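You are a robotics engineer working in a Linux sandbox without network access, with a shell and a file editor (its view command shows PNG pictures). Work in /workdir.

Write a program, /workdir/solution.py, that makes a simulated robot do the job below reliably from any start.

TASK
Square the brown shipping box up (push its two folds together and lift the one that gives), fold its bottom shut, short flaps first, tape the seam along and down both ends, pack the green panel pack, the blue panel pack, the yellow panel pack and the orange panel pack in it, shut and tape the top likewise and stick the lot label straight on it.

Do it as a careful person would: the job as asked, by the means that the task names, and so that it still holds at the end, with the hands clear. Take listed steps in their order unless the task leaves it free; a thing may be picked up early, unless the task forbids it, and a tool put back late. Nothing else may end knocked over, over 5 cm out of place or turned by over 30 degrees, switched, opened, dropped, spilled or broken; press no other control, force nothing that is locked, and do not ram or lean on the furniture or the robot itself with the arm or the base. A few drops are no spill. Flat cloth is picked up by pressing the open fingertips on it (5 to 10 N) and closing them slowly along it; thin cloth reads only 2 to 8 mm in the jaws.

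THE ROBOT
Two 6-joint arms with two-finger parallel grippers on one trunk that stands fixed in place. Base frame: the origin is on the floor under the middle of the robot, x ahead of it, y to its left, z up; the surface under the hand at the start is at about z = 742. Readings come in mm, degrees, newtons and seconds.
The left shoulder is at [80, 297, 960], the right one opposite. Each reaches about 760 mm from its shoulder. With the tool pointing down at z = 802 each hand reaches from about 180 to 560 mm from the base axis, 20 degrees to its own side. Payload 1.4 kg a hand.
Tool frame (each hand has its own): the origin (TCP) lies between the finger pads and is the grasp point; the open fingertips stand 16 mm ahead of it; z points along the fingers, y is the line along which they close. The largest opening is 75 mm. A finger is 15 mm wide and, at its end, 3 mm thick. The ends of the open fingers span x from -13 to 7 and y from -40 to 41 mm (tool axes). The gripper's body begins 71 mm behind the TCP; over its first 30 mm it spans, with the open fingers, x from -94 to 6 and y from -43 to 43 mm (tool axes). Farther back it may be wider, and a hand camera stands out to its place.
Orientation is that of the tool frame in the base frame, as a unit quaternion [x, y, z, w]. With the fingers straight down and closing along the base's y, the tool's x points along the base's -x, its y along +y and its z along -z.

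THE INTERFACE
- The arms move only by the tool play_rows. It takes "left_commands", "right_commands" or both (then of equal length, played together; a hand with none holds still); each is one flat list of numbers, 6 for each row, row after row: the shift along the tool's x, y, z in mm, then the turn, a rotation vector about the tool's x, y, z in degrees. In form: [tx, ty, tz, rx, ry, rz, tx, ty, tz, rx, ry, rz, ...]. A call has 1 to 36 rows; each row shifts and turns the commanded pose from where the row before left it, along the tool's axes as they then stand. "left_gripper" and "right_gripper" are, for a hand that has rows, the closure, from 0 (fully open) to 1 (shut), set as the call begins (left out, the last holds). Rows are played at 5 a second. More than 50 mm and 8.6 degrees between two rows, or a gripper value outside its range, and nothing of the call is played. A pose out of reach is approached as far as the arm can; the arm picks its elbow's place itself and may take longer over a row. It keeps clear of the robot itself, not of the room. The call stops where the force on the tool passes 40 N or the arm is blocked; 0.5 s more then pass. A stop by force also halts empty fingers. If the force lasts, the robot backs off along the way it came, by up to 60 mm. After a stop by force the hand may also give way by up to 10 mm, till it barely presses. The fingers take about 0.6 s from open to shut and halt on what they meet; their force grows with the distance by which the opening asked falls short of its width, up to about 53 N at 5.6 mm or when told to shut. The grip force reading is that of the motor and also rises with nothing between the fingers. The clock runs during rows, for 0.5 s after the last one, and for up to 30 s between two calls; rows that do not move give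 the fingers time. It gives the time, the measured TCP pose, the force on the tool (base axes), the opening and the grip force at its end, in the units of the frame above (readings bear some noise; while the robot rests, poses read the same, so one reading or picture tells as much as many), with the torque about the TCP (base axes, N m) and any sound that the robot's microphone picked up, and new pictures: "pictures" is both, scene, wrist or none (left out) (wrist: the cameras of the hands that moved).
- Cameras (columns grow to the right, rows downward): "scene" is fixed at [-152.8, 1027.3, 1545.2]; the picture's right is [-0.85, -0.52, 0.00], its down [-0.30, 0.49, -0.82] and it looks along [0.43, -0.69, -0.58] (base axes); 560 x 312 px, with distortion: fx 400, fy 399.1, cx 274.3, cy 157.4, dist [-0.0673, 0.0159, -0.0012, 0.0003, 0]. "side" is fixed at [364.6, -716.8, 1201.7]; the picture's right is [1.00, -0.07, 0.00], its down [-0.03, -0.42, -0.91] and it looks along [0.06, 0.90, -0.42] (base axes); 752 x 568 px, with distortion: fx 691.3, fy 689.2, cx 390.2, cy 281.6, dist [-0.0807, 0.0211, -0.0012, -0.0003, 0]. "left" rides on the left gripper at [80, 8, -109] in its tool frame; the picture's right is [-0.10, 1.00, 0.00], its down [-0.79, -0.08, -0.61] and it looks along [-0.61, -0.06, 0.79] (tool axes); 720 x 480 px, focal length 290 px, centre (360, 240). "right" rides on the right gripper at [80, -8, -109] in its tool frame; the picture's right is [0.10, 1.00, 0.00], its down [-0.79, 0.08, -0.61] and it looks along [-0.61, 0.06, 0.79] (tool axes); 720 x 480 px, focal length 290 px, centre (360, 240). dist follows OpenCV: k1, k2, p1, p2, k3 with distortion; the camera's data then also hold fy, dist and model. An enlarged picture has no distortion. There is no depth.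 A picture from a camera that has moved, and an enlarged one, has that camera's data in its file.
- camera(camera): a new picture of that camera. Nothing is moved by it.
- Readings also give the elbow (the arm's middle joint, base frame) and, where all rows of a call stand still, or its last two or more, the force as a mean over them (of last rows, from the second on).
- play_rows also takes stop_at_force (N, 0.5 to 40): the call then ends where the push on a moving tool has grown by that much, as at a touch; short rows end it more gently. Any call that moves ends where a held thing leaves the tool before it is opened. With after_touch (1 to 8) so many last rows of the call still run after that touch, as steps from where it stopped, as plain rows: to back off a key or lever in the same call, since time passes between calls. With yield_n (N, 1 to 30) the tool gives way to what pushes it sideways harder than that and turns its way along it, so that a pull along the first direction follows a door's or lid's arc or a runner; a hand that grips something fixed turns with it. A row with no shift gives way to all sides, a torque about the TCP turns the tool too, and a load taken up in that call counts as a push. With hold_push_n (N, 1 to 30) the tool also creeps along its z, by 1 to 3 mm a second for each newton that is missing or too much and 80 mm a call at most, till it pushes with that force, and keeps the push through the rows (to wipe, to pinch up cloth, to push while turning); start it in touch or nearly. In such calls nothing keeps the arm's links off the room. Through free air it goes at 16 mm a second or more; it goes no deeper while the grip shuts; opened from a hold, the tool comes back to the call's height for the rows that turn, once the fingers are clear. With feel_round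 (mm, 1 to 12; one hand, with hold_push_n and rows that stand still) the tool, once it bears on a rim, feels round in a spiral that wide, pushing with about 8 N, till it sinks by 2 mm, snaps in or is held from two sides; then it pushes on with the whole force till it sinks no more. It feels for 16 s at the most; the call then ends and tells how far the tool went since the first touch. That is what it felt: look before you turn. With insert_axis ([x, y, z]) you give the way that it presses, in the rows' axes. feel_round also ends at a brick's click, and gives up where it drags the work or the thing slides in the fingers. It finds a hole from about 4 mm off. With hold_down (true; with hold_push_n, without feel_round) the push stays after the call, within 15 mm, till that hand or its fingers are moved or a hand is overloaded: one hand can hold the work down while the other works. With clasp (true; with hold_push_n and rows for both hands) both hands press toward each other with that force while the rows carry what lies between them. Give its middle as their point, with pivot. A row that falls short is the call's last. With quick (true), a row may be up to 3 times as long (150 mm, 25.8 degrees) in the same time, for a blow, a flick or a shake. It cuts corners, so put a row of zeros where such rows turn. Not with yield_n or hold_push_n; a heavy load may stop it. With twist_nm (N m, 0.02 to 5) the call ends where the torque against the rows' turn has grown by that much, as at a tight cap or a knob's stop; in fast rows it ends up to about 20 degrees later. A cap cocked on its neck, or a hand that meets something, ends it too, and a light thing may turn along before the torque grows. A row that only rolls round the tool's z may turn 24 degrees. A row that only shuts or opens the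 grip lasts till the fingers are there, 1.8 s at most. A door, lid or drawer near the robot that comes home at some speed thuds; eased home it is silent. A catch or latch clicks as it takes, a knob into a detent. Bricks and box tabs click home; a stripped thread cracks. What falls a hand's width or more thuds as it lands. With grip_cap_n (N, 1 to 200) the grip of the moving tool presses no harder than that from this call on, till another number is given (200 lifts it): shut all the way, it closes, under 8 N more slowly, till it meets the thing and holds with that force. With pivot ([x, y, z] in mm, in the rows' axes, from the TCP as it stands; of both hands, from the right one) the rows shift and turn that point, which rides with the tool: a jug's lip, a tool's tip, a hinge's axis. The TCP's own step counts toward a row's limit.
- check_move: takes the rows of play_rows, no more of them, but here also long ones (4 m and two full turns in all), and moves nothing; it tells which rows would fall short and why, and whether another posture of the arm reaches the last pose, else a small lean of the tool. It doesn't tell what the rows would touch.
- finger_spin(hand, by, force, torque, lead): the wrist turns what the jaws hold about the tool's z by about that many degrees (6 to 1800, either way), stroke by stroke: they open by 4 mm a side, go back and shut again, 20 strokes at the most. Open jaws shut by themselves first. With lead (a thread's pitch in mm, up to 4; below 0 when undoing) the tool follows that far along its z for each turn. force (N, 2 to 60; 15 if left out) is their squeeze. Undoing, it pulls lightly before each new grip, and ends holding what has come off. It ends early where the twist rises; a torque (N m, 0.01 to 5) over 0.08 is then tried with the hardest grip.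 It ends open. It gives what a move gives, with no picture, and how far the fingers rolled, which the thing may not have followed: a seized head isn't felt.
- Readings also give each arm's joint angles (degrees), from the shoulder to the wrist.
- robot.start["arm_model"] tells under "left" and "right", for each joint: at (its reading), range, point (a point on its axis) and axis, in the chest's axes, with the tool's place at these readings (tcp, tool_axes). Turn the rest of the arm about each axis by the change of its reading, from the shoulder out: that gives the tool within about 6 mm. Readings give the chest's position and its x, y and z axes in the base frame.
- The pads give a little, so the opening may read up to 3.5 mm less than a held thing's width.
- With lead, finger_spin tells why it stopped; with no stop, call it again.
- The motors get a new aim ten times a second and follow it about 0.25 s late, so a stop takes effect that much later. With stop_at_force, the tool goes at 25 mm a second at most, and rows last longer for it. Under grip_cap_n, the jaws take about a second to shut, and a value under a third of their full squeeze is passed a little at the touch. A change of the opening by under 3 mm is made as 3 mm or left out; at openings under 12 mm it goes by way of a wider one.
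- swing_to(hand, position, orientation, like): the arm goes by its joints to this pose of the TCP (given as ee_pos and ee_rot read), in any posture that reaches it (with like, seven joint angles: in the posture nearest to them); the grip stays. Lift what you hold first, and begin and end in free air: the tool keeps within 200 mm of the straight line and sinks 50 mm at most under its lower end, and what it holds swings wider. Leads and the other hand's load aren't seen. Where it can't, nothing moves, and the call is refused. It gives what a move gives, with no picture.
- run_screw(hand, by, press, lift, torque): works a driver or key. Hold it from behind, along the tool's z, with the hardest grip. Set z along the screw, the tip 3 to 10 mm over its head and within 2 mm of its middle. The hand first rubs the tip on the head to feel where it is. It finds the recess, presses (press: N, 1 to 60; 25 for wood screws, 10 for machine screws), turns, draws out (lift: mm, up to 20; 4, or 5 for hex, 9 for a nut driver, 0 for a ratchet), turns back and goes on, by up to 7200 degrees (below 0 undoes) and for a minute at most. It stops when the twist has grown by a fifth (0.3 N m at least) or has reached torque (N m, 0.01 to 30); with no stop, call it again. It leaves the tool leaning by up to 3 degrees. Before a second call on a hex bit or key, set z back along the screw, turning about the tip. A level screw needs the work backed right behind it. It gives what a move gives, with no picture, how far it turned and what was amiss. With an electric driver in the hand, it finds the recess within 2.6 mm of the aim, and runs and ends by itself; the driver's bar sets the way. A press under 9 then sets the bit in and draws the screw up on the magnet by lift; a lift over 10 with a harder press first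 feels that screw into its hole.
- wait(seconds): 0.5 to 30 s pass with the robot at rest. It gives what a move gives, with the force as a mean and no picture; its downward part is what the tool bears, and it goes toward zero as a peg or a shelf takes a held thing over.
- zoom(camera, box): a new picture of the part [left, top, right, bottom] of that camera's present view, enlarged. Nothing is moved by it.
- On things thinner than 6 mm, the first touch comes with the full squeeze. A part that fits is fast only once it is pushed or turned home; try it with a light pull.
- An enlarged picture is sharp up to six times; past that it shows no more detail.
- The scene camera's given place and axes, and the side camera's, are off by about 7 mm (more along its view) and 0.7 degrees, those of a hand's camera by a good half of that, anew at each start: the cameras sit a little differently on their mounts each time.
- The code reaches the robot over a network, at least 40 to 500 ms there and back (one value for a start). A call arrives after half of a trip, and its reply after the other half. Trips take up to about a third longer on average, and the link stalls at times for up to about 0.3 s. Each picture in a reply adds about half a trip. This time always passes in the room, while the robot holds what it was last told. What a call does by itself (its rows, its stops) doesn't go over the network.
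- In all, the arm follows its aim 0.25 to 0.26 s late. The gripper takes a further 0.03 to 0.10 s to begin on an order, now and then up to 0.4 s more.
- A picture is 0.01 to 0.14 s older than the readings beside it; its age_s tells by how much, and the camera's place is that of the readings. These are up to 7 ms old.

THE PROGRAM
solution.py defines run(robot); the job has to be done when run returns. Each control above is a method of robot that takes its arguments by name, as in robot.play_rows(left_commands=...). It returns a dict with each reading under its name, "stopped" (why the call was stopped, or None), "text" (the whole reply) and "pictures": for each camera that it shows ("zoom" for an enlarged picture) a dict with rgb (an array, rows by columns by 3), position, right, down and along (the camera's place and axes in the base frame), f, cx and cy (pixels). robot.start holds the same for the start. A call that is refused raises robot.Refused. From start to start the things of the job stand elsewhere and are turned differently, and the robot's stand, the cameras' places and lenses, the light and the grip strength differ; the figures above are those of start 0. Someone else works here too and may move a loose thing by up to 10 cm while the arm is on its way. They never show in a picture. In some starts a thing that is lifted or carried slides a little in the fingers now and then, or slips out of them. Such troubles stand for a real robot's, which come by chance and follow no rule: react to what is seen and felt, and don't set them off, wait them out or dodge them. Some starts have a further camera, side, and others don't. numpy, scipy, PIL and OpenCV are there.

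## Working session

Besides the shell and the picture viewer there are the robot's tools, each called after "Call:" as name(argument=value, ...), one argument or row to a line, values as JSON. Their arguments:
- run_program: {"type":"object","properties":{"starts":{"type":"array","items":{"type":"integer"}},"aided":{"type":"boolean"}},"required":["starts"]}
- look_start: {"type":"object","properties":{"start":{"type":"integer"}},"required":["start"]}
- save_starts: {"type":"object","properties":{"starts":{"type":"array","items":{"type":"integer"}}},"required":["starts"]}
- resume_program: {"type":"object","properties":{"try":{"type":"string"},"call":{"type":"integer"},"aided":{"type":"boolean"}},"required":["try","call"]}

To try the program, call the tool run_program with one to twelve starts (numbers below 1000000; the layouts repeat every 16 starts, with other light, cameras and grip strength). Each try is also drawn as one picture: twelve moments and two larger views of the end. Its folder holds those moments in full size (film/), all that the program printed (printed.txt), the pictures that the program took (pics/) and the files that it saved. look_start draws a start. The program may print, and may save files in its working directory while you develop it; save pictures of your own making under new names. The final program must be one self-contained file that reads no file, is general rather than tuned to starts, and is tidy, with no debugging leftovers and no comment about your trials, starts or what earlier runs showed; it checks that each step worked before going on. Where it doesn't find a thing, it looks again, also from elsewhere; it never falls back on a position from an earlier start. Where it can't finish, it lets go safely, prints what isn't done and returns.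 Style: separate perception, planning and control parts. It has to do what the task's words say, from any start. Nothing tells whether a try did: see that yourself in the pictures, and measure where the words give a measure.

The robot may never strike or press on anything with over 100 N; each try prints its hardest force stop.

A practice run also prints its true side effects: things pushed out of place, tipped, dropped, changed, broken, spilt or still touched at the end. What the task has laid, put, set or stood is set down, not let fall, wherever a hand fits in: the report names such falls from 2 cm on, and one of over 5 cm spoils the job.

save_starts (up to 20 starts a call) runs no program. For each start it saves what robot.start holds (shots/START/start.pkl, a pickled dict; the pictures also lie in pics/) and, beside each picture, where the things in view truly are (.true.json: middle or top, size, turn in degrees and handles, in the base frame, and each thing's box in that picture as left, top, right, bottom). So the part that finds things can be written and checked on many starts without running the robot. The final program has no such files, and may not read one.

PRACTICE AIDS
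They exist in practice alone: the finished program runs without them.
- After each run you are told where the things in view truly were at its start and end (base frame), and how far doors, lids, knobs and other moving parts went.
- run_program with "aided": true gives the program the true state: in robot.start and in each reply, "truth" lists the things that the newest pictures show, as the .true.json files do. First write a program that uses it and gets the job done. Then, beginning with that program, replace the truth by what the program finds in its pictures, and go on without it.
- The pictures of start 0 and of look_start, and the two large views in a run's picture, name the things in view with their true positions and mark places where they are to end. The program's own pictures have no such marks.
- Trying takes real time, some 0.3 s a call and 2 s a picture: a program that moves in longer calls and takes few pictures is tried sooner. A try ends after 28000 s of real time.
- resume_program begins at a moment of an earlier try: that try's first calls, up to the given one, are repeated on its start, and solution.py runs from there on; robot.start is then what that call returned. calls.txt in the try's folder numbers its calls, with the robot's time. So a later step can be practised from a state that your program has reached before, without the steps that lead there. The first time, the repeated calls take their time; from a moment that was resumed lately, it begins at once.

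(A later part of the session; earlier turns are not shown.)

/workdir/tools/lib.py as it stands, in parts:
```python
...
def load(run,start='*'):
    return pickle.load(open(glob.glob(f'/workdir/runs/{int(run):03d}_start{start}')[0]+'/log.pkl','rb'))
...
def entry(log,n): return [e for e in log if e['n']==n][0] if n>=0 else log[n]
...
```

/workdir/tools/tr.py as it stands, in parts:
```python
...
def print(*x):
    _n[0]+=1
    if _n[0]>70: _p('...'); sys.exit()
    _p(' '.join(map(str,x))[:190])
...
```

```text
truly, at the end (base frame, mm): brown shipping box middle [467.0, 53.0, 794.0], turned -49.0 degrees; green panel pack middle [431.0, 24.0, 769.0], turned -49.0 degrees; brown shipping box inside top [409.0, 2.0, 750.0], turned -49.0 degrees; blue panel pack middle [387.0, -17.0, 767.0], turned 132.0 degrees; yellow panel pack middle [423.0, 37.0, 809.0], turned -49.0 degrees; orange panel pack middle [376.0, -7.0, 808.0], turned -49.0 degrees; lot label middle [439.0, 25.0, 847.0], turned -139.0 degrees; label feeder middle [398.0, 425.0, 777.0], turned -121.0 degrees; red tape gun middle [473.0, -360.0, 769.0], turned 1.0 degrees; brown shipping box left wall middle [338.0, 84.0, 794.0], turned to 87.4 degrees (shut 90.0, open 0.0); brown shipping box left top flap middle [364.0, 57.0, 841.0], turned to 90.0 degrees (shut 90.0, open 0.0); brown shipping box back wall middle [356.0, -53.0, 794.0], turned to 92.6 degrees (shut 90.0, open 0.0); brown shipping box back top flap middle [384.0, -28.0, 845.0], turned to 90.3 degrees (shut 90.0, open 0.0); brown shipping box right top flap middle [459.0, -57.0, 840.0], turned to 92.0 degrees (shut 90.0, open 0.0); brown shipping box right wall middle [485.0, -84.0, 794.0], turned to 87.4 degrees (shut 90.0, open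 0.0); brown shipping box front top flap middle [438.0, 28.0, 845.0], turned to 90.3 degrees (shut 90.0, open 0.0)
truly, parts that move: brown shipping box left wall turns from 90 (shut) to 0 (open) degrees: 2 at the start, 2 to 135 on the way, 87.4 at the end; brown shipping box left bottom flap turns from 90 (shut) to 0 (open) degrees: 0 at the start, 0 to 169.8 on the way, 89.7 at the end; brown shipping box left top flap turns from 90 (shut) to 0 (open) degrees: 0 at the start, 0 to 98.3 on the way, 90 at the end; brown shipping box front bottom flap turns from 90 (shut) to 0 (open) degrees: 0 at the start, 0 to 90.4 on the way, 90 at the end; brown shipping box front top flap turns from 90 (shut) to 0 (open) degrees: 0 at the start, 0 to 90.3 on the way, 90.3 at the end; brown shipping box right bottom flap turns from 90 (shut) to 0 (open) degrees: -0 at the start, -0 to 170 on the way, 89.7 at the end; brown shipping box back bottom flap turns from 90 (shut) to 0 (open) degrees: 0 at the start, 0 to 90.4 on the way, 90 at the end; brown shipping box right wall turns from 90 (shut) to 0 (open) degrees: 2 at the start, 2 to 135 on the way, 87.4 at the end
[650] reached step 16 t 1171.8

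start 234: the program ran to its end; ended at 1210 s after 641 calls; force stops 0; side effects: none; picture: runs/123_start234/film.png
truly, at the start (base frame, mm): brown shipping box middle [486.0, 90.0, 744.0], turned -81.0 degrees; green panel pack middle [336.0, 258.0, 761.0], turned 88.0 degrees; brown shipping box inside top [442.0, 83.0, 820.0], turned -81.0 degrees; blue panel pack middle [649.0, 292.0, 760.0], turned 0.0 degrees; yellow panel pack middle [384.0, -229.0, 761.0], turned -80.0 degrees; orange panel pack middle [565.0, -235.0, 760.0], turned 22.0 degrees; lot label middle [537.0, 397.0, 815.0], turned -48.0 degrees; brown shipping box left bottom flap middle [396.0, 112.0, 750.0], turned to 0.0 degrees (shut 90.0, open 0.0); brown shipping box front bottom flap middle [398.0, 77.0, 744.0], turned to 0.0 degrees (shut 90.0, open 0.0); brown shipping box left wall middle [480.0, 125.0, 750.0], turned to 2.0 degrees (shut 90.0, open 0.0); brown shipping box back bottom flap middle [421.0, -71.0, 753.0], turned to 0.0 degrees (shut 90.0, open 0.0); brown shipping box right bottom flap middle [430.0, -106.0, 746.0], turned to -0.0 degrees (shut 90.0, open 0.0); brown shipping box left top flap middle [564.0, 138.0, 750.0], turned to 0.0 degrees (shut 90.0, open 0.0); brown shipping box back wall middle [509.0, -58.0, 753.0], turned to 178.0 degrees (shut 90.0, open 0.0); label feeder middle [565.0, 422.0, 777.0], turned -48.0 degrees; brown shipping box right wall middle [514.0, -93.0, 746.0], turned to 2.0 degrees (shut 90.0, open 0.0)
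truly, at the end (base frame, mm): brown shipping box middle [476.0, 46.0, 794.0], turned -48.0 degrees; green panel pack middle [440.0, 15.0, 769.0], turned 132.0 degrees; brown shipping box inside top [420.0, -6.0, 750.0], turned -48.0 degrees; blue panel pack middle [395.0, -27.0, 769.0], turned -47.0 degrees; yellow panel pack middle [434.0, 30.0, 809.0], turned 132.0 degrees; orange panel pack middle [385.0, -13.0, 809.0], turned 133.0 degrees; lot label middle [448.0, 16.0, 848.0], turned -138.0 degrees; brown shipping box left wall middle [346.0, 74.0, 794.0], turned to 87.4 degrees (shut 90.0, open 0.0); brown shipping box left top flap middle [373.0, 47.0, 841.0], turned to 89.9 degrees (shut 90.0, open 0.0); brown shipping box back wall middle [367.0, -62.0, 794.0], turned to 92.6 degrees (shut 90.0, open 0.0); brown shipping box back top flap middle [396.0, -36.0, 845.0], turned to 90.2 degrees (shut 90.0, open 0.0); red tape gun middle [523.0, -372.0, 769.0], turned 11.0 degrees; brown shipping box right top flap middle [470.0, -64.0, 840.0], turned to 92.2 degrees (shut 90.0, open 0.0); label feeder middle [565.0, 422.0, 777.0], turned -48.0 degrees; brown shipping box right wall middle [497.0, -91.0, 794.0], turned to 87.4 degrees (shut 90.0, open 0.0); brown shipping box front top flap middle [448.0, 20.0, 845.0], turned to 89.9 degrees (shut 90.0, open 0.0)
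truly, parts that move: brown shipping box left bottom flap turns from 90 (shut) to 0 (open) degrees: 0 at the start, 0 to 169.3 on the way, 89.7 at the end; brown shipping box front bottom flap turns from 90 (shut) to 0 (open) degrees: 0 at the start, -1.5 to 90.5 on the way, 90 at the end; brown shipping box left wall turns from 90 (shut) to 0 (open) degrees: 2 at the start, 2 to 135 on the way, 87.4 at the end; brown shipping box back bottom flap turns from 90 (shut) to 0 (open) degrees: 0 at the start, -1.5 to 90.5 on the way, 90 at the end; brown shipping box right bottom flap turns from 90 (shut) to 0 (open) degrees: -0 at the start, -0 to 168.9 on the way, 89.7 at the end; brown shipping box left top flap turns from 90 (shut) to 0 (open) degrees: 0 at the start, -0.6 to 98.4 on the way, 89.9 at the end; brown shipping box back wall turns from 90 (shut) to 0 (open) degrees: 178 at the start, 45 to 178 on the way, 92.6 at the end; brown shipping box right wall turns from 90 (shut) to 0 (open) degrees: 2 at the start, 2 to 135 on the way, 87.4 at the end
[641] reached step 16 t 1210.2

start 235: the program ran to its end; ended at 1489 s after 701 calls; force stops 0; side effects: none; picture: runs/123_start235/film.png
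truly, at the start (base frame, mm): brown shipping box middle [466.0, 58.0, 744.0], turned -82.0 degrees; green panel pack middle [588.0, 227.0, 761.0], turned 160.0 degrees; brown shipping box inside top [421.0, 51.0, 820.0], turned -82.0 degrees; blue panel pack middle [382.0, 225.0, 761.0], turned -95.0 degrees; yellow panel pack middle [414.0, -270.0, 761.0], turned -153.0 degrees; orange panel pack middle [543.0, -287.0, 760.0], turned 8.0 degrees; lot label middle [452.0, 391.0, 815.0], turned -83.0 degrees; brown shipping box left bottom flap middle [377.0, 81.0, 750.0], turned to 0.0 degrees (shut 90.0, open 0.0); brown shipping box left wall middle [461.0, 93.0, 750.0], turned to 2.0 degrees (shut 90.0, open 0.0); brown shipping box front bottom flap middle [378.0, 45.0, 744.0], turned to 0.0 degrees (shut 90.0, open 0.0); brown shipping box back bottom flap middle [399.0, -103.0, 753.0], turned to 0.0 degrees (shut 90.0, open 0.0); brown shipping box left top flap middle [545.0, 104.0, 750.0], turned to 0.0 degrees (shut 90.0, open 0.0); brown shipping box right bottom flap middle [407.0, -137.0, 746.0], turned to -0.0 degrees (shut 90.0, open 0.0); label feeder middle [490.0, 396.0, 777.0], turned -83.0 degrees; brown shipping box front top flap middle [553.0, 70.0, 744.0], turned to 0.0 degrees (shut 90.0, open 0.0); brown shipping box back wall middle [487.0, -91.0, 753.0], turned to 178.0 degrees (shut 90.0, open 0.0)
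truly, at the end (base frame, mm): brown shipping box middle [452.0, 8.0, 794.0], turned -49.0 degrees; green panel pack middle [416.0, -18.0, 768.0], turned 131.0 degrees; brown shipping box inside top [394.0, -41.0, 750.0], turned -49.0 degrees; blue panel pack middle [376.0, -62.0, 769.0], turned -50.0 degrees; yellow panel pack middle [410.0, -11.0, 808.0], turned 131.0 degrees; orange panel pack middle [362.0, -51.0, 809.0], turned 130.0 degrees; lot label middle [423.0, -20.0, 847.0], turned -140.0 degrees; label feeder middle [490.0, 396.0, 777.0], turned -83.0 degrees; brown shipping box back wall middle [340.0, -96.0, 794.0], turned to 92.6 degrees (shut 90.0, open 0.0); brown shipping box back top flap middle [369.0, -72.0, 845.0], turned to 90.2 degrees (shut 90.0, open 0.0); brown shipping box right top flap middle [443.0, -101.0, 839.0], turned to 93.4 degrees (shut 90.0, open 0.0); brown shipping box right wall middle [469.0, -129.0, 794.0], turned to 87.4 degrees (shut 90.0, open 0.0); brown shipping box left wall middle [323.0, 41.0, 794.0], turned to 87.4 degrees (shut 90.0, open 0.0); brown shipping box left top flap middle [349.0, 13.0, 841.0], turned to 89.9 degrees (shut 90.0, open 0.0); brown shipping box back bottom flap middle [369.0, -72.0, 744.0], turned to 90.0 degrees (shut 90.0, open 0.0); brown shipping box front top flap middle [423.0, -16.0, 845.0], turned to 90.0 degrees (shut 90.0, open 0.0)
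truly, parts that move: brown shipping box left bottom flap turns from 90 (shut) to 0 (open) degrees: 0 at the start, 0 to 170.1 on the way, 89.7 at the end; brown shipping box left wall turns from 90 (shut) to 0 (open) degrees: 2 at the start, 2 to 135 on the way, 87.4 at the end; brown shipping box front bottom flap turns from 90 (shut) to 0 (open) degrees: 0 at the start, 0 to 90.4 on the way, 90 at the end; brown shipping box back bottom flap turns from 90 (shut) to 0 (open) degrees: 0 at the start, 0 to 90.4 on the way, 90 at the end; brown shipping box left top flap turns from 90 (shut) to 0 (open) degrees: 0 at the start, 0 to 98.4 on the way, 89.9 at the end; brown shipping box right bottom flap turns from 90 (shut) to 0 (open) degrees: -0 at the start, -0 to 169.8 on the way, 89.7 at the end; brown shipping box front top flap turns from 90 (shut) to 0 (open) degrees: 0 at the start, -1.5 to 90 on the way, 90 at the end; brown shipping box back wall turns from 90 (shut) to 0 (open) degrees: 178 at the start, 45 to 178 on the way, 92.6 at the end
[604] Trying again: a move was stopped in row 4 (right hand): the held thing left the tool.
[701] reached step 16 t 1488.8

start 240: the program ran to its end; ended at 1426 s after 624 calls; force stops 0; side effects: none; picture: runs/123_start240/film.png
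truly, at the start (base frame, mm): brown shipping box middle [430.0, 105.0, 744.0], turned -94.0 degrees; green panel pack middle [298.0, 418.0, 760.0], turned -43.0 degrees; brown shipping box inside top [385.0, 108.0, 820.0], turned -94.0 degrees; blue panel pack middle [335.0, 299.0, 760.0], turned 27.0 degrees; yellow panel pack middle [322.0, -218.0, 761.0], turned -16.0 degrees; orange panel pack middle [494.0, -202.0, 760.0], turned 10.0 degrees; lot label middle [397.0, 425.0, 815.0], turned -84.0 degrees; brown shipping box back bottom flap middle [330.0, -38.0, 753.0], turned to 0.0 degrees (shut 90.0, open 0.0); brown shipping box right bottom flap middle [331.0, -73.0, 746.0], turned to -0.0 degrees (shut 90.0, open 0.0); brown shipping box back wall middle [418.0, -45.0, 753.0], turned to 178.0 degrees (shut 90.0, open 0.0); brown shipping box front bottom flap middle [341.0, 112.0, 744.0], turned to 0.0 degrees (shut 90.0, open 0.0); brown shipping box left bottom flap middle [348.0, 147.0, 750.0], turned to 0.0 degrees (shut 90.0, open 0.0); brown shipping box left wall middle [433.0, 140.0, 750.0], turned to 2.0 degrees (shut 90.0, open 0.0); brown shipping box back top flap middle [507.0, -52.0, 753.0], turned to 0.0 degrees (shut 90.0, open 0.0); label feeder middle [434.0, 429.0, 777.0], turned -84.0 degrees; brown shipping box front top flap middle [518.0, 98.0, 744.0], turned to 0.0 degrees (shut 90.0, open 0.0)
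truly, at the end (base frame, mm): brown shipping box middle [469.0, 64.0, 794.0], turned -49.0 degrees; green panel pack middle [440.0, 36.0, 769.0], turned 131.0 degrees; brown shipping box inside top [412.0, 14.0, 750.0], turned -49.0 degrees; blue panel pack middle [393.0, -2.0, 769.0], turned -49.0 degrees; yellow panel pack middle [425.0, 43.0, 809.0], turned 132.0 degrees; orange panel pack middle [377.0, 2.0, 809.0], turned 131.0 degrees; lot label middle [444.0, 40.0, 847.0], turned -139.0 degrees; label feeder middle [434.0, 429.0, 777.0], turned -84.0 degrees; red tape gun middle [455.0, -333.0, 769.0], turned 7.0 degrees; brown shipping box left wall middle [340.0, 95.0, 794.0], turned to 87.4 degrees (shut 90.0, open 0.0); brown shipping box left top flap middle [366.0, 68.0, 841.0], turned to 90.0 degrees (shut 90.0, open 0.0); brown shipping box back wall middle [358.0, -42.0, 794.0], turned to 92.6 degrees (shut 90.0, open 0.0); brown shipping box back top flap middle [387.0, -17.0, 845.0], turned to 90.2 degrees (shut 90.0, open 0.0); brown shipping box front top flap middle [441.0, 39.0, 845.0], turned to 90.3 degrees (shut 90.0, open 0.0); brown shipping box left bottom flap middle [366.0, 68.0, 747.0], turned to 89.7 degrees (shut 90.0, open 0.0); brown shipping box right top flap middle [461.0, -45.0, 839.0], turned to 93.1 degrees (shut 90.0, open 0.0)
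truly, parts that move: brown shipping box back bottom flap turns from 90 (shut) to 0 (open) degrees: 0 at the start, -0.8 to 90.4 on the way, 90 at the end; brown shipping box right bottom flap turns from 90 (shut) to 0 (open) degrees: -0 at the start, -0 to 170.2 on the way, 89.7 at the end; brown shipping box back wall turns from 90 (shut) to 0 (open) degrees: 178 at the start, 45 to 178 on the way, 92.6 at the end; brown shipping box front bottom flap turns from 90 (shut) to 0 (open) degrees: 0 at the start, -1 to 90.4 on the way, 90 at the end; brown shipping box left bottom flap turns from 90 (shut) to 0 (open) degrees: 0 at the start, 0 to 170.2 on the way, 89.7 at the end; brown shipping box left wall turns from 90 (shut) to 0 (open) degrees: 2 at the start, 2 to 135 on the way, 87.4 at the end; brown shipping box back top flap turns from 90 (shut) to 0 (open) degrees: 0 at the start, -1.3 to 90.4 on the way, 90.2 at the end; brown shipping box front top flap turns from 90 (shut) to 0 (open) degrees: 0 at the start, -2.9 to 90.3 on the way, 90.3 at the end
[527] Trying again: a move was stopped in row 6 (right hand): the held thing left the tool.
[624] reached step 16 t 1425.7

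start 241: the program ran to its end; ended at 1332 s after 639 calls; force stops 0; side effects: none; picture: runs/123_start241/film.png
truly, at the start (base frame, mm): brown shipping box middle [466.0, 70.0, 744.0], turned -109.0 degrees; green panel pack middle [342.0, 334.0, 760.0], turned -118.0 degrees; brown shipping box inside top [424.0, 84.0, 820.0], turned -109.0 degrees; blue panel pack middle [492.0, 295.0, 760.0], turned -14.0 degrees; yellow panel pack middle [259.0, -202.0, 761.0], turned 96.0 degrees; orange panel pack middle [400.0, -230.0, 760.0], turned 170.0 degrees; lot label middle [507.0, 411.0, 815.0], turned -90.0 degrees; brown shipping box back bottom flap middle [333.0, -43.0, 753.0], turned to 0.0 degrees (shut 90.0, open 0.0); brown shipping box right bottom flap middle [325.0, -77.0, 746.0], turned to -0.0 degrees (shut 90.0, open 0.0); brown shipping box back wall middle [417.0, -72.0, 753.0], turned to 178.0 degrees (shut 90.0, open 0.0); brown shipping box front bottom flap middle [382.0, 99.0, 744.0], turned to 0.0 degrees (shut 90.0, open 0.0); brown shipping box left bottom flap middle [398.0, 131.0, 750.0], turned to 0.0 degrees (shut 90.0, open 0.0); brown shipping box back top flap middle [501.0, -101.0, 753.0], turned to 0.0 degrees (shut 90.0, open 0.0); brown shipping box left wall middle [478.0, 103.0, 750.0], turned to 2.0 degrees (shut 90.0, open 0.0); label feeder middle [545.0, 411.0, 777.0], turned -90.0 degrees; brown shipping box front top flap middle [550.0, 40.0, 744.0], turned to 0.0 degrees (shut 90.0, open 0.0)
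truly, at the end (base frame, mm): brown shipping box middle [464.0, 39.0, 794.0], turned -48.0 degrees; green panel pack middle [426.0, 11.0, 768.0], turned 132.0 degrees; brown shipping box inside top [407.0, -12.0, 750.0], turned -48.0 degrees; blue panel pack middle [384.0, -34.0, 769.0], turned -49.0 degrees; yellow panel pack middle [423.0, 17.0, 808.0], turned -47.0 degrees; orange panel pack middle [375.0, -22.0, 809.0], turned -48.0 degrees; lot label middle [436.0, 8.0, 847.0], turned -138.0 degrees; red tape gun middle [428.0, -372.0, 769.0], turned -9.0 degrees; brown shipping box left wall middle [334.0, 68.0, 794.0], turned to 87.4 degrees (shut 90.0, open 0.0); brown shipping box left top flap middle [361.0, 41.0, 841.0], turned to 89.9 degrees (shut 90.0, open 0.0); brown shipping box back wall middle [354.0, -69.0, 794.0], turned to 92.6 degrees (shut 90.0, open 0.0); brown shipping box back top flap middle [383.0, -43.0, 845.0], turned to 90.2 degrees (shut 90.0, open 0.0); label feeder middle [545.0, 411.0, 777.0], turned -90.0 degrees; brown shipping box right top flap middle [457.0, -71.0, 839.0], turned to 92.8 degrees (shut 90.0, open 0.0); brown shipping box right wall middle [484.0, -98.0, 794.0], turned to 87.4 degrees (shut 90.0, open 0.0); brown shipping box front top flap middle [436.0, 13.0, 845.0], turned to 90.2 degrees (shut 90.0, open 0.0)
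truly, parts that move: brown shipping box back bottom flap turns from 90 (shut) to 0 (open) degrees: 0 at the start, 0 to 90.2 on the way, 90 at the end; brown shipping box right bottom flap turns from 90 (shut) to 0 (open) degrees: -0 at the start, -0 to 169.9 on the way, 89.7 at the end; brown shipping box back wall turns from 90 (shut) to 0 (open) degrees: 178 at the start, 45 to 178 on the way, 92.6 at the end; brown shipping box front bottom flap turns from 90 (shut) to 0 (open) degrees: 0 at the start, 0 to 90.4 on the way, 90 at the end; brown shipping box left bottom flap turns from 90 (shut) to 0 (open) degrees: 0 at the start, 0 to 169.8 on the way, 89.7 at the end; brown shipping box back top flap turns from 90 (shut) to 0 (open) degrees: 0 at the start, -1.5 to 90.4 on the way, 90.2 at the end; brown shipping box left wall turns from 90 (shut) to 0 (open) degrees: 2 at the start, 2 to 135 on the way, 87.4 at the end; brown shipping box front top flap turns from 90 (shut) to 0 (open) degrees: 0 at the start, 0 to 90.2 on the way, 90.2 at the end
[291] Trying again: the grip on the orange panel pack missed.
[639] reached step 16 t 1332.2

start 242: the program ran to its end; ended at 1471 s after 729 calls; force stops 0; side effects: none; picture: runs/123_start242/film.png
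truly, at the start (base frame, mm): brown shipping box middle [399.0, 56.0, 744.0], turned -103.0 degrees; green panel pack middle [497.0, 432.0, 760.0], turned 100.0 degrees; brown shipping box inside top [356.0, 66.0, 820.0], turned -103.0 degrees; blue panel pack middle [545.0, 254.0, 761.0], turned -108.0 degrees; yellow panel pack middle [317.0, -274.0, 760.0], turned -14.0 degrees; orange panel pack middle [474.0, -274.0, 760.0], turned -161.0 degrees; lot label middle [390.0, 314.0, 815.0], turned -93.0 degrees; brown shipping box back wall middle [365.0, -90.0, 753.0], turned to 178.0 degrees (shut 90.0, open 0.0); brown shipping box back bottom flap middle [279.0, -70.0, 753.0], turned to 0.0 degrees (shut 90.0, open 0.0); brown shipping box right bottom flap middle [275.0, -106.0, 746.0], turned to -0.0 degrees (shut 90.0, open 0.0); brown shipping box back top flap middle [452.0, -111.0, 753.0], turned to 0.0 degrees (shut 90.0, open 0.0); label feeder middle [428.0, 312.0, 777.0], turned -93.0 degrees; brown shipping box front bottom flap middle [312.0, 76.0, 744.0], turned to 0.0 degrees (shut 90.0, open 0.0); brown shipping box left bottom flap middle [324.0, 109.0, 750.0], turned to 0.0 degrees (shut 90.0, open 0.0); brown shipping box left wall middle [407.0, 90.0, 750.0], turned to 2.0 degrees (shut 90.0, open 0.0); brown shipping box front top flap middle [486.0, 36.0, 744.0], turned to 0.0 degrees (shut 90.0, open 0.0)
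truly, at the end (base frame, mm): brown shipping box middle [434.0, 1.0, 794.0], turned -49.0 degrees; green panel pack middle [397.0, -28.0, 767.0], turned -48.0 degrees; brown shipping box inside top [376.0, -49.0, 750.0], turned -49.0 degrees; blue panel pack middle [355.0, -67.0, 769.0], turned 132.0 degrees; yellow panel pack middle [391.0, -20.0, 808.0], turned 130.0 degrees; orange panel pack middle [343.0, -58.0, 809.0], turned -50.0 degrees; lot label middle [403.0, -34.0, 847.0], turned -140.0 degrees; label feeder middle [428.0, 312.0, 777.0], turned -93.0 degrees; red tape gun middle [434.0, -411.0, 769.0], turned 2.0 degrees; brown shipping box back top flap middle [351.0, -80.0, 845.0], turned to 90.2 degrees (shut 90.0, open 0.0); brown shipping box back wall middle [322.0, -105.0, 794.0], turned to 92.6 degrees (shut 90.0, open 0.0); brown shipping box left wall middle [305.0, 33.0, 794.0], turned to 87.4 degrees (shut 90.0, open 0.0); brown shipping box left top flap middle [331.0, 5.0, 841.0], turned to 89.9 degrees (shut 90.0, open 0.0); brown shipping box back bottom flap middle [351.0, -80.0, 744.0], turned to 90.0 degrees (shut 90.0, open 0.0); brown shipping box front top flap middle [405.0, -24.0, 845.0], turned to 90.0 degrees (shut 90.0, open 0.0); brown shipping box right bottom flap middle [425.0, -109.0, 747.0], turned to 89.7 degrees (shut 90.0, open 0.0)
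truly, parts that move: brown shipping box back wall turns from 90 (shut) to 0 (open) degrees: 178 at the start, 45 to 178 on the way, 92.6 at the end; brown shipping box back bottom flap turns from 90 (shut) to 0 (open) degrees: 0 at the start, 0 to 90.3 on the way, 90 at the end; brown shipping box right bottom flap turns from 90 (shut) to 0 (open) degrees: -0 at the start, -0 to 169.7 on the way, 89.7 at the end; brown shipping box back top flap turns from 90 (shut) to 0 (open) degrees: 0 at the start, -1.5 to 90.4 on the way, 90.2 at the end; brown shipping box front bottom flap turns from 90 (shut) to 0 (open) degrees: 0 at the start, 0 to 90.4 on the way, 90 at the end; brown shipping box left bottom flap turns from 90 (shut) to 0 (open) degrees: 0 at the start, 0 to 169.9 on the way, 89.7 at the end; brown shipping box left wall turns from 90 (shut) to 0 (open) degrees: 2 at the start, 2 to 135 on the way, 87.4 at the end; brown shipping box front top flap turns from 90 (shut) to 0 (open) degrees: 0 at the start, 0 to 90 on the way, 90 at the end
[483] Trying again: a move was stopped in row 5 (right hand): the held thing left the tool.
[729] reached step 16 t 1470.8

start 243: the program ran to its end; ended at 1708 s after 704 calls; force stops 0; side effects: none; picture: runs/123_start243/film.png
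truly, at the start (base frame, mm): brown shipping box middle [343.0, -61.0, 744.0], turned -76.0 degrees; green panel pack middle [283.0, 133.0, 760.0], turned -1.0 degrees; brown shipping box inside top [299.0, -72.0, 820.0], turned -76.0 degrees; blue panel pack middle [208.0, 236.0, 760.0], turned -90.0 degrees; yellow panel pack middle [233.0, -403.0, 761.0], turned -106.0 degrees; orange panel pack middle [482.0, -419.0, 760.0], turned -102.0 degrees; lot label middle [395.0, 248.0, 815.0], turned -85.0 degrees; brown shipping box back bottom flap middle [293.0, -228.0, 753.0], turned to 0.0 degrees (shut 90.0, open 0.0); brown shipping box right bottom flap middle [305.0, -261.0, 746.0], turned to -0.0 degrees (shut 90.0, open 0.0); brown shipping box back wall middle [379.0, -207.0, 753.0], turned to 178.0 degrees (shut 90.0, open 0.0); brown shipping box right wall middle [388.0, -241.0, 746.0], turned to 2.0 degrees (shut 90.0, open 0.0); brown shipping box back top flap middle [465.0, -185.0, 753.0], turned to 0.0 degrees (shut 90.0, open 0.0); brown shipping box right top flap middle [470.0, -220.0, 746.0], turned to -0.0 degrees (shut 90.0, open 0.0); brown shipping box left wall middle [334.0, -27.0, 750.0], turned to 2.0 degrees (shut 90.0, open 0.0); brown shipping box left bottom flap middle [252.0, -48.0, 750.0], turned to 0.0 degrees (shut 90.0, open 0.0); brown shipping box front bottom flap middle [256.0, -83.0, 744.0], turned to 0.0 degrees (shut 90.0, open 0.0)
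truly, at the end (base frame, mm): brown shipping box middle [440.0, 4.0, 794.0], turned -48.0 degrees; green panel pack middle [404.0, -25.0, 767.0], turned -47.0 degrees; brown shipping box inside top [383.0, -48.0, 750.0], turned -48.0 degrees; blue panel pack middle [361.0, -66.0, 768.0], turned 131.0 degrees; yellow panel pack middle [393.0, -11.0, 808.0], turned -48.0 degrees; orange panel pack middle [347.0, -56.0, 808.0], turned -46.0 degrees; lot label middle [416.0, -22.0, 847.0], turned -138.0 degrees; label feeder middle [433.0, 251.0, 777.0], turned -85.0 degrees; red tape gun middle [311.0, -564.0, 769.0], turned 3.0 degrees; brown shipping box back top flap middle [359.0, -78.0, 845.0], turned to 90.2 degrees (shut 90.0, open 0.0); brown shipping box back wall middle [331.0, -104.0, 794.0], turned to 92.6 degrees (shut 90.0, open 0.0); brown shipping box right top flap middle [434.0, -106.0, 840.0], turned to 91.6 degrees (shut 90.0, open 0.0); brown shipping box right wall middle [461.0, -133.0, 794.0], turned to 87.4 degrees (shut 90.0, open 0.0); brown shipping box left wall middle [310.0, 33.0, 794.0], turned to 87.4 degrees (shut 90.0, open 0.0); brown shipping box left top flap middle [337.0, 6.0, 841.0], turned to 89.9 degrees (shut 90.0, open 0.0); brown shipping box back bottom flap middle [359.0, -78.0, 744.0], turned to 90.0 degrees (shut 90.0, open 0.0)
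truly, parts that move: brown shipping box back bottom flap turns from 90 (shut) to 0 (open) degrees: 0 at the start, -1.3 to 90.3 on the way, 90 at the end; brown shipping box right bottom flap turns from 90 (shut) to 0 (open) degrees: -0 at the start, -0 to 169.7 on the way, 89.7 at the end; brown shipping box back wall turns from 90 (shut) to 0 (open) degrees: 178 at the start, 45 to 178 on the way, 92.6 at the end; brown shipping box right wall turns from 90 (shut) to 0 (open) degrees: 2 at the start, 2 to 135 on the way, 87.4 at the end; brown shipping box back top flap turns from 90 (shut) to 0 (open) degrees: 0 at the start, -1.3 to 90.4 on the way, 90.2 at the end; brown shipping box right top flap turns from 90 (shut) to 0 (open) degrees: -0 at the start, -0.2 to 166.9 on the way, 91.6 at the end; brown shipping box left wall turns from 90 (shut) to 0 (open) degrees: 2 at the start, 2 to 135 on the way, 87.4 at the end; brown shipping box left bottom flap turns from 90 (shut) to 0 (open) degrees: 0 at the start, -0.2 to 169.6 on the way, 89.7 at the end
[324] Trying again: a move was stopped in row 4 (left hand): the held thing left the tool.
[366] Trying again: a move was stopped in row 5 (left hand): the held thing left the tool.
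[492] Trying again: the grip on the orange panel pack missed.
[591] Trying again: the grip on the tape gun missed.
[704] reached step 16 t 1708.2
```

```bash
cd /workdir; python3 tools/tr.py 123 228 @11 610 -h -t box | grep -v "^       see\|^       need" | tail -42; grep -n "def taping_strokes" -B12 -A36 src/55_strokes.py
```

```text
530 1066s let_flaps_go>see_box>watch_box    mid(378,-54,794)y-96 t90 w87 B90/90/90/90 T89/93/49/53
534 1070s box_on_spot>see_box>watch_box    
539 1082s turn_box>perform>confirm_box    
       conf [378.6 -54.9 845.1] -95.2 [-1.7 82.1 81.8 51.3 48.3] share 0.99 doubt 0.51
540 1088s tape>turn_box>perform LR  l[402,84,830] F[-1,0,1] w0.0 r[349,-178,832] F[0,1,0] w0.0 mid(380,-52,794)y-48 t90 w87 B90/90/90/90 T89/93/49/53
546 1099s turn_box>see_box>watch_box    
549 1105s tape>take_gun_to_work>take    
558 1116s take_gun_to_work>take>check_load    
       load True [45.  -0.1 -2.2]
562 1122s take_gun_to_work>check_gun>check_load    
       load True [44.9 -0.1 -2.4]
565 1125s tape>see_box>watch_box    
568 1134s lay_tape>check_gun>check_load    
       load True [45.5 -0.2 -2.2]
570 1141s tape>lay_tape L  l[322,-4,868] F[-1,2,18] w74.0 mid(380,-52,794)y-48 t90 w87 B90/90/90/90 T90/93/88/90
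572 1142s lay_tape>check_gun>check_load    
       load True [45.6 -0.2 -2.1]
573 1146s tape>lay_tape>roll_on R  r[501,-184,988] F[7,-5,-6] w21.8 
       ov right 0.61
575 1153s tape>lay_tape>roll_on R  r[482,-164,1052] F[1,-1,4] w21.8 mid(380,-52,794)y-48 t90 w87 B90/90/90/90 T90/93/90/90
       ov right -4.07
582 1180s tape>lay_tape>roll_on R  r[209,131,989] F[-3,4,-3] w21.8 
       ov right 1.64
584 1188s tape>lay_tape L  l[394,43,864] F[0,-1,-5] w0.0 mid(380,-44,797)y-48 t92 w87 B90/90/90/90 T90/93/90/90
585 1191s tape>lay_tape>travel L  l[237,356,1022] F[1,0,1] w0.0 mid(300,268,832)y-39 t138 w87 B90/90/90/90 T90/93/90/90
588 1202s set_down>check_load>look R  r[385,-572,885] F[0,0,-4] w21.8 mid(300,268,832)y-39 t138 w87 B90/90/90/90 T90/92/90/90
589 1202s tape>set_down>check_load    
       load True [45.3  0.2 -1.3]
596 1213s tape>set_down>let_lie    
600 1221s tape>tape_holds>watch_box    
223-
224-def seam_hold(box, height=0, force=0):
225-    """The left fingertips astride the seam, holding both long flaps down."""
226-    return tip_step(box, (-60, 0, 2 + height), lean(EX, 30, -EX), FINGERTIP, -EZ * force)
227-
228-
229-def roller_step(box, grip, x, z, swing, push=(0, 0, 0)):
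230-    """The gun nose down over the seam with its roller's axis here, the nose swung ahead by this angle."""
231-    nose, back = -EZ * cosd(swing) - EX * sind(swing), EX * cosd(swing) - EZ * sind(swing)
232-    return tip_step(box, (x, 0, z), axes(np.cross(nose, back), nose) @ grip.R, grip.inv() @ GUN_ROLLER, push)
233-
234-
235:def taping_strokes(box, grip):
236-    """The gun's way up the right end wall, along the seam, down the left end wall, through the cut and off."""
237-    at = partial(roller_step, box, grip)
238-    wall, right, left, down = HALF_LENGTH + 12, (-5.5, 0, 0), (5.2, 0, 0), (0, 0, -6.5)
239-    return {
240-        'ready': [at(wall + 25, -TAB_DEPTH, 10)],
241-        'up': [at(wall, -TAB_DEPTH, 10)] + [at(wall, -TAB_DEPTH, 10, right)] * 3 + [at(wall, -12, 10, right), at(wall, -12, 10)],
242-        'over': [at(wall + 1, 12, 10), at(114, 23, 10), at(94, 19, 10)] + [at(94, 16, 10, down)] * 3 + [at(45, 16, 5, down)],
243-        'along': [at(0, 14, -5, down), at(-30, 14, -12, down), at(-60, 14, -20, down), at(-101, 14, -38, down), at(-101, 14, -38)],
244-        'down': [at(-118, 16, -44), at(-wall - 3, 6, -48), at(-wall, -12, -48)] + [at(-wall, -12, -48, left)] * 3
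245-                + [at(-wall, -TAB_DEPTH, -48, left)] * 2,
246-        'cut': [at(-wall, -TAB_DEPTH, -36, (4, 0, 0))] * 2 + [at(-wall, -TAB_DEPTH, -36), at(-wall - 25, 5 - TAB_DEPTH, -36)],
247-        'off': [at(-wall - 25, 50, -36)]}
248-
249-
250-def gun_grips(gun, asides=(0, .12, .24), slopes=(0, .21, .47)):
251-    """Ways to carry the gun by its handle, the most upright first; on an overturned gun the plate leaves room for one way round only."""
252-    out = np.sign(outward('right', gun.pose.p) @ gun.pose.R[:, 1])
253-    return [Pose((12 + 3 * way, 0, 0), axes((way * slope, out * aside, -1), -way * EX))
254-            for aside in asides for way in ((-1,) if gun.rest == 'overturned' else (1, -1)) for slope in slopes]
255-
256-
257-def squared(grip):
258-    """What a grip that leans sideways becomes when the fingers shut hard."""
259-    return Pose(grip.p, axes(grip.R[:, 2] * (1, 0, 1), grip.R[:, 0] * EX))
260-
261-
262-def righting_path():
263-    """The tool's way, in the overturned gun's frame, as it lifts the tail till the gun hangs and then lays it down on its other side."""
264-    def at(x, z, pitch):
265-        return Pose(TAIL_GRIP.p + (x, 0, z), turn(EY, pitch) @ TAIL_GRIP.R)
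266-    return [at(0, 262, 15), at(0, 262, 40)] + [at(300 * sind(a) - 30, 268 * cosd(a) + 29 * sind(a) - 21, 40 * cosd(a)) for a in range(15, 91, 15)]
267-
268-
269-def pack_grips(thing, hand, tilts):
270-    """Ways to hold a pack across its width, as tool poses in its frame; one that tilts sideways reaches deeper."""
271-    out = outward(hand, thing.pose.p) @ thing.pose.R
```

```bash
cd /workdir && python3 tools/tr.py 123 228 573 590 -a -h -t box; ls runs/123_start228/film; python3 - <<'E'
exec(open('tools/lib.py').read())
L=load(123,228)
for n in range(573,588):
    e=entry(L,n); print(n,{k:v for k,v in e.items() if k not in('job','views','truth','fresh','say') and ('left' not in k and 'right' not in k)})
E
```

```text
573 1146s tape>lay_tape>roll_on R  r[501,-184,988] F[7,-5,-6] w21.8 mid(380,-52,794)y-48 t90 w87 B90/90/90/90 T90/93/88/90
       ov right 0.61
574 1149s tape>lay_tape>roll_on R  r[502,-187,1020] F[-2,0,-3] w21.8 
575 1153s tape>lay_tape>roll_on R  r[482,-164,1052] F[1,-1,4] w21.8 mid(380,-52,794)y-48 t90 w87 B90/90/90/90 T90/93/90/90
       ov right -4.07
576 1156s tape>lay_tape>roll_on R  r[440,-118,1058] F[0,0,2] w21.8 
577 1159s tape>lay_tape L  l[329,-13,893] F[1,0,1] w74.5 
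578 1162s lay_tape>go>travel L  l[397,41,884] F[1,0,1] w0.0 
579 1166s tape>lay_tape L  l[393,27,854] F[1,1,18] w0.0 
580 1174s tape>lay_tape R  r[254,81,1044] F[0,-1,6] w21.8 
581 1176s tape>lay_tape R  r[245,93,1042] F[0,-2,-2] w21.8 
582 1180s tape>lay_tape>roll_on R  r[209,131,989] F[-3,4,-3] w21.8 
       ov right 1.64
583 1186s tape>lay_tape>roll_on R  r[215,126,986] F[-1,-1,-4] w21.8 
584 1188s tape>lay_tape L  l[394,43,864] F[0,-1,-5] w0.0 mid(380,-44,797)y-48 t92 w87 B90/90/90/90 T90/93/90/90
585 1191s tape>lay_tape>travel L  l[237,356,1022] F[1,0,1] w0.0 mid(300,268,832)y-39 t138 w87 B90/90/90/90 T90/93/90/90
586 1194s tape>lay_tape R  r[212,126,1070] F[-1,-2,-4] w21.8 
587 1201s set_down>go>travel R  r[385,-572,885] F[-3,2,-5] w21.8 
588 1202s set_down>check_load>look R  r[385,-572,885] F[0,0,-4] w21.8 mid(300,268,832)y-39 t138 w87 B90/90/90/90 T90/92/90/90
589 1202s tape>set_down>check_load    
       load True [45.3  0.2 -1.3]
590 1206s tape>set_down R  r[390,-576,784] F[-2,1,-3] w21.8 
00_0s.png
01_1567s.png
02_1683s.png
03_1776s.png
04_1828s.png
05_1850s.png
06_1894s.png
07_1923s.png
08_1940s.png
09_1964s.png
10_1976s.png
11_1982s.png
573 {'stopped': None, 'time': 1145.5, 'heard': 'rip', 'n': 573, 'what': 'play_rows', 'args': {'right_commands': 11}, 'where': ['tape', 'lay_tape', 'roll_on'], 'cpu': 0.043839519999991694, 'step': 11}
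574 {'stopped': None, 'time': 1148.7, 'heard': 'rip', 'n': 574, 'what': 'play_rows', 'args': {'right_commands': 12}, 'where': ['tape', 'lay_tape', 'roll_on'], 'cpu': 0.009797560000009753, 'step': 11}
575 {'stopped': None, 'time': 1153.1, 'heard': 'rip', 'n': 575, 'what': 'play_rows', 'args': {'right_commands': 18}, 'where': ['tape', 'lay_tape', 'roll_on'], 'cpu': 0.011953360000006796, 'step': 11}
576 {'stopped': None, 'time': 1156.0, 'heard': 'rip, rip', 'n': 576, 'what': 'play_rows', 'args': {'right_commands': 10}, 'where': ['tape', 'lay_tape', 'roll_on'], 'cpu': 0.008046680000006745, 'step': 11}
577 {'stopped': None, 'time': 1158.7, 'n': 577, 'what': 'play_rows', 'args': {'left_commands': 9}, 'where': ['tape', 'lay_tape'], 'cpu': 0.0050925699999879726, 'step': 11}
578 {'stopped': None, 'time': 1161.9, 'n': 578, 'what': 'play_rows', 'args': {'left_gripper': 1.0, 'left_commands': 12}, 'where': ['tape', 'lay_tape', 'go', 'travel'], 'cpu': 0.024041319999994926, 'step': 11}
579 {'stopped': None, 'time': 1165.9, 'n': 579, 'what': 'play_rows', 'args': {'left_commands': 16}, 'where': ['tape', 'lay_tape'], 'cpu': 0.009952369999993493, 'step': 11}
580 {'stopped': None, 'time': 1173.9, 'heard': 'rip, rip, rip, rip, rip', 'n': 580, 'what': 'play_rows', 'args': {'right_commands': 36}, 'where': ['tape', 'lay_tape'], 'cpu': 0.027782470000005333, 'step': 11}
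581 {'stopped': None, 'time': 1176.1, 'n': 581, 'what': 'play_rows', 'args': {'right_commands': 7}, 'where': ['tape', 'lay_tape'], 'cpu': 0.0005176299999902767, 'step': 11}
582 {'stopped': None, 'time': 1180.5, 'heard': 'rip, rip', 'n': 582, 'what': 'play_rows', 'args': {'right_commands': 18}, 'where': ['tape', 'lay_tape', 'roll_on'], 'cpu': 0.010845039999992423, 'step': 11}
583 {'stopped': None, 'time': 1185.5, 'heard': 'rip, snap, rip, snap', 'n': 583, 'what': 'play_rows', 'args': {'right_commands': 21}, 'where': ['tape', 'lay_tape', 'roll_on'], 'cpu': 0.014817659999991406, 'step': 11}
584 {'stopped': None, 'time': 1188.5, 'n': 584, 'what': 'play_rows', 'args': {'left_commands': 11}, 'where': ['tape', 'lay_tape'], 'cpu': 0.007236259999999106, 'step': 11}
585 {'stopped': None, 'time': 1191.4, 'heard': 'thud', 'n': 585, 'what': 'play_rows', 'args': {'left_commands': 10}, 'where': ['tape', 'lay_tape', 'travel'], 'cpu': 0.018498759999999947, 'step': 11}
586 {'stopped': None, 'time': 1193.6, 'n': 586, 'what': 'play_rows', 'args': {'right_commands': 7}, 'where': ['tape', 'lay_tape'], 'cpu': 0.005120279999999866, 'step': 11}
587 {'stopped': None, 'time': 1201.4, 'n': 587, 'what': 'play_rows', 'args': {'right_commands': 35}, 'where': ['tape', 'set_down', 'go', 'travel'], 'cpu': 0.03090717000000609, 'step': 11}
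```

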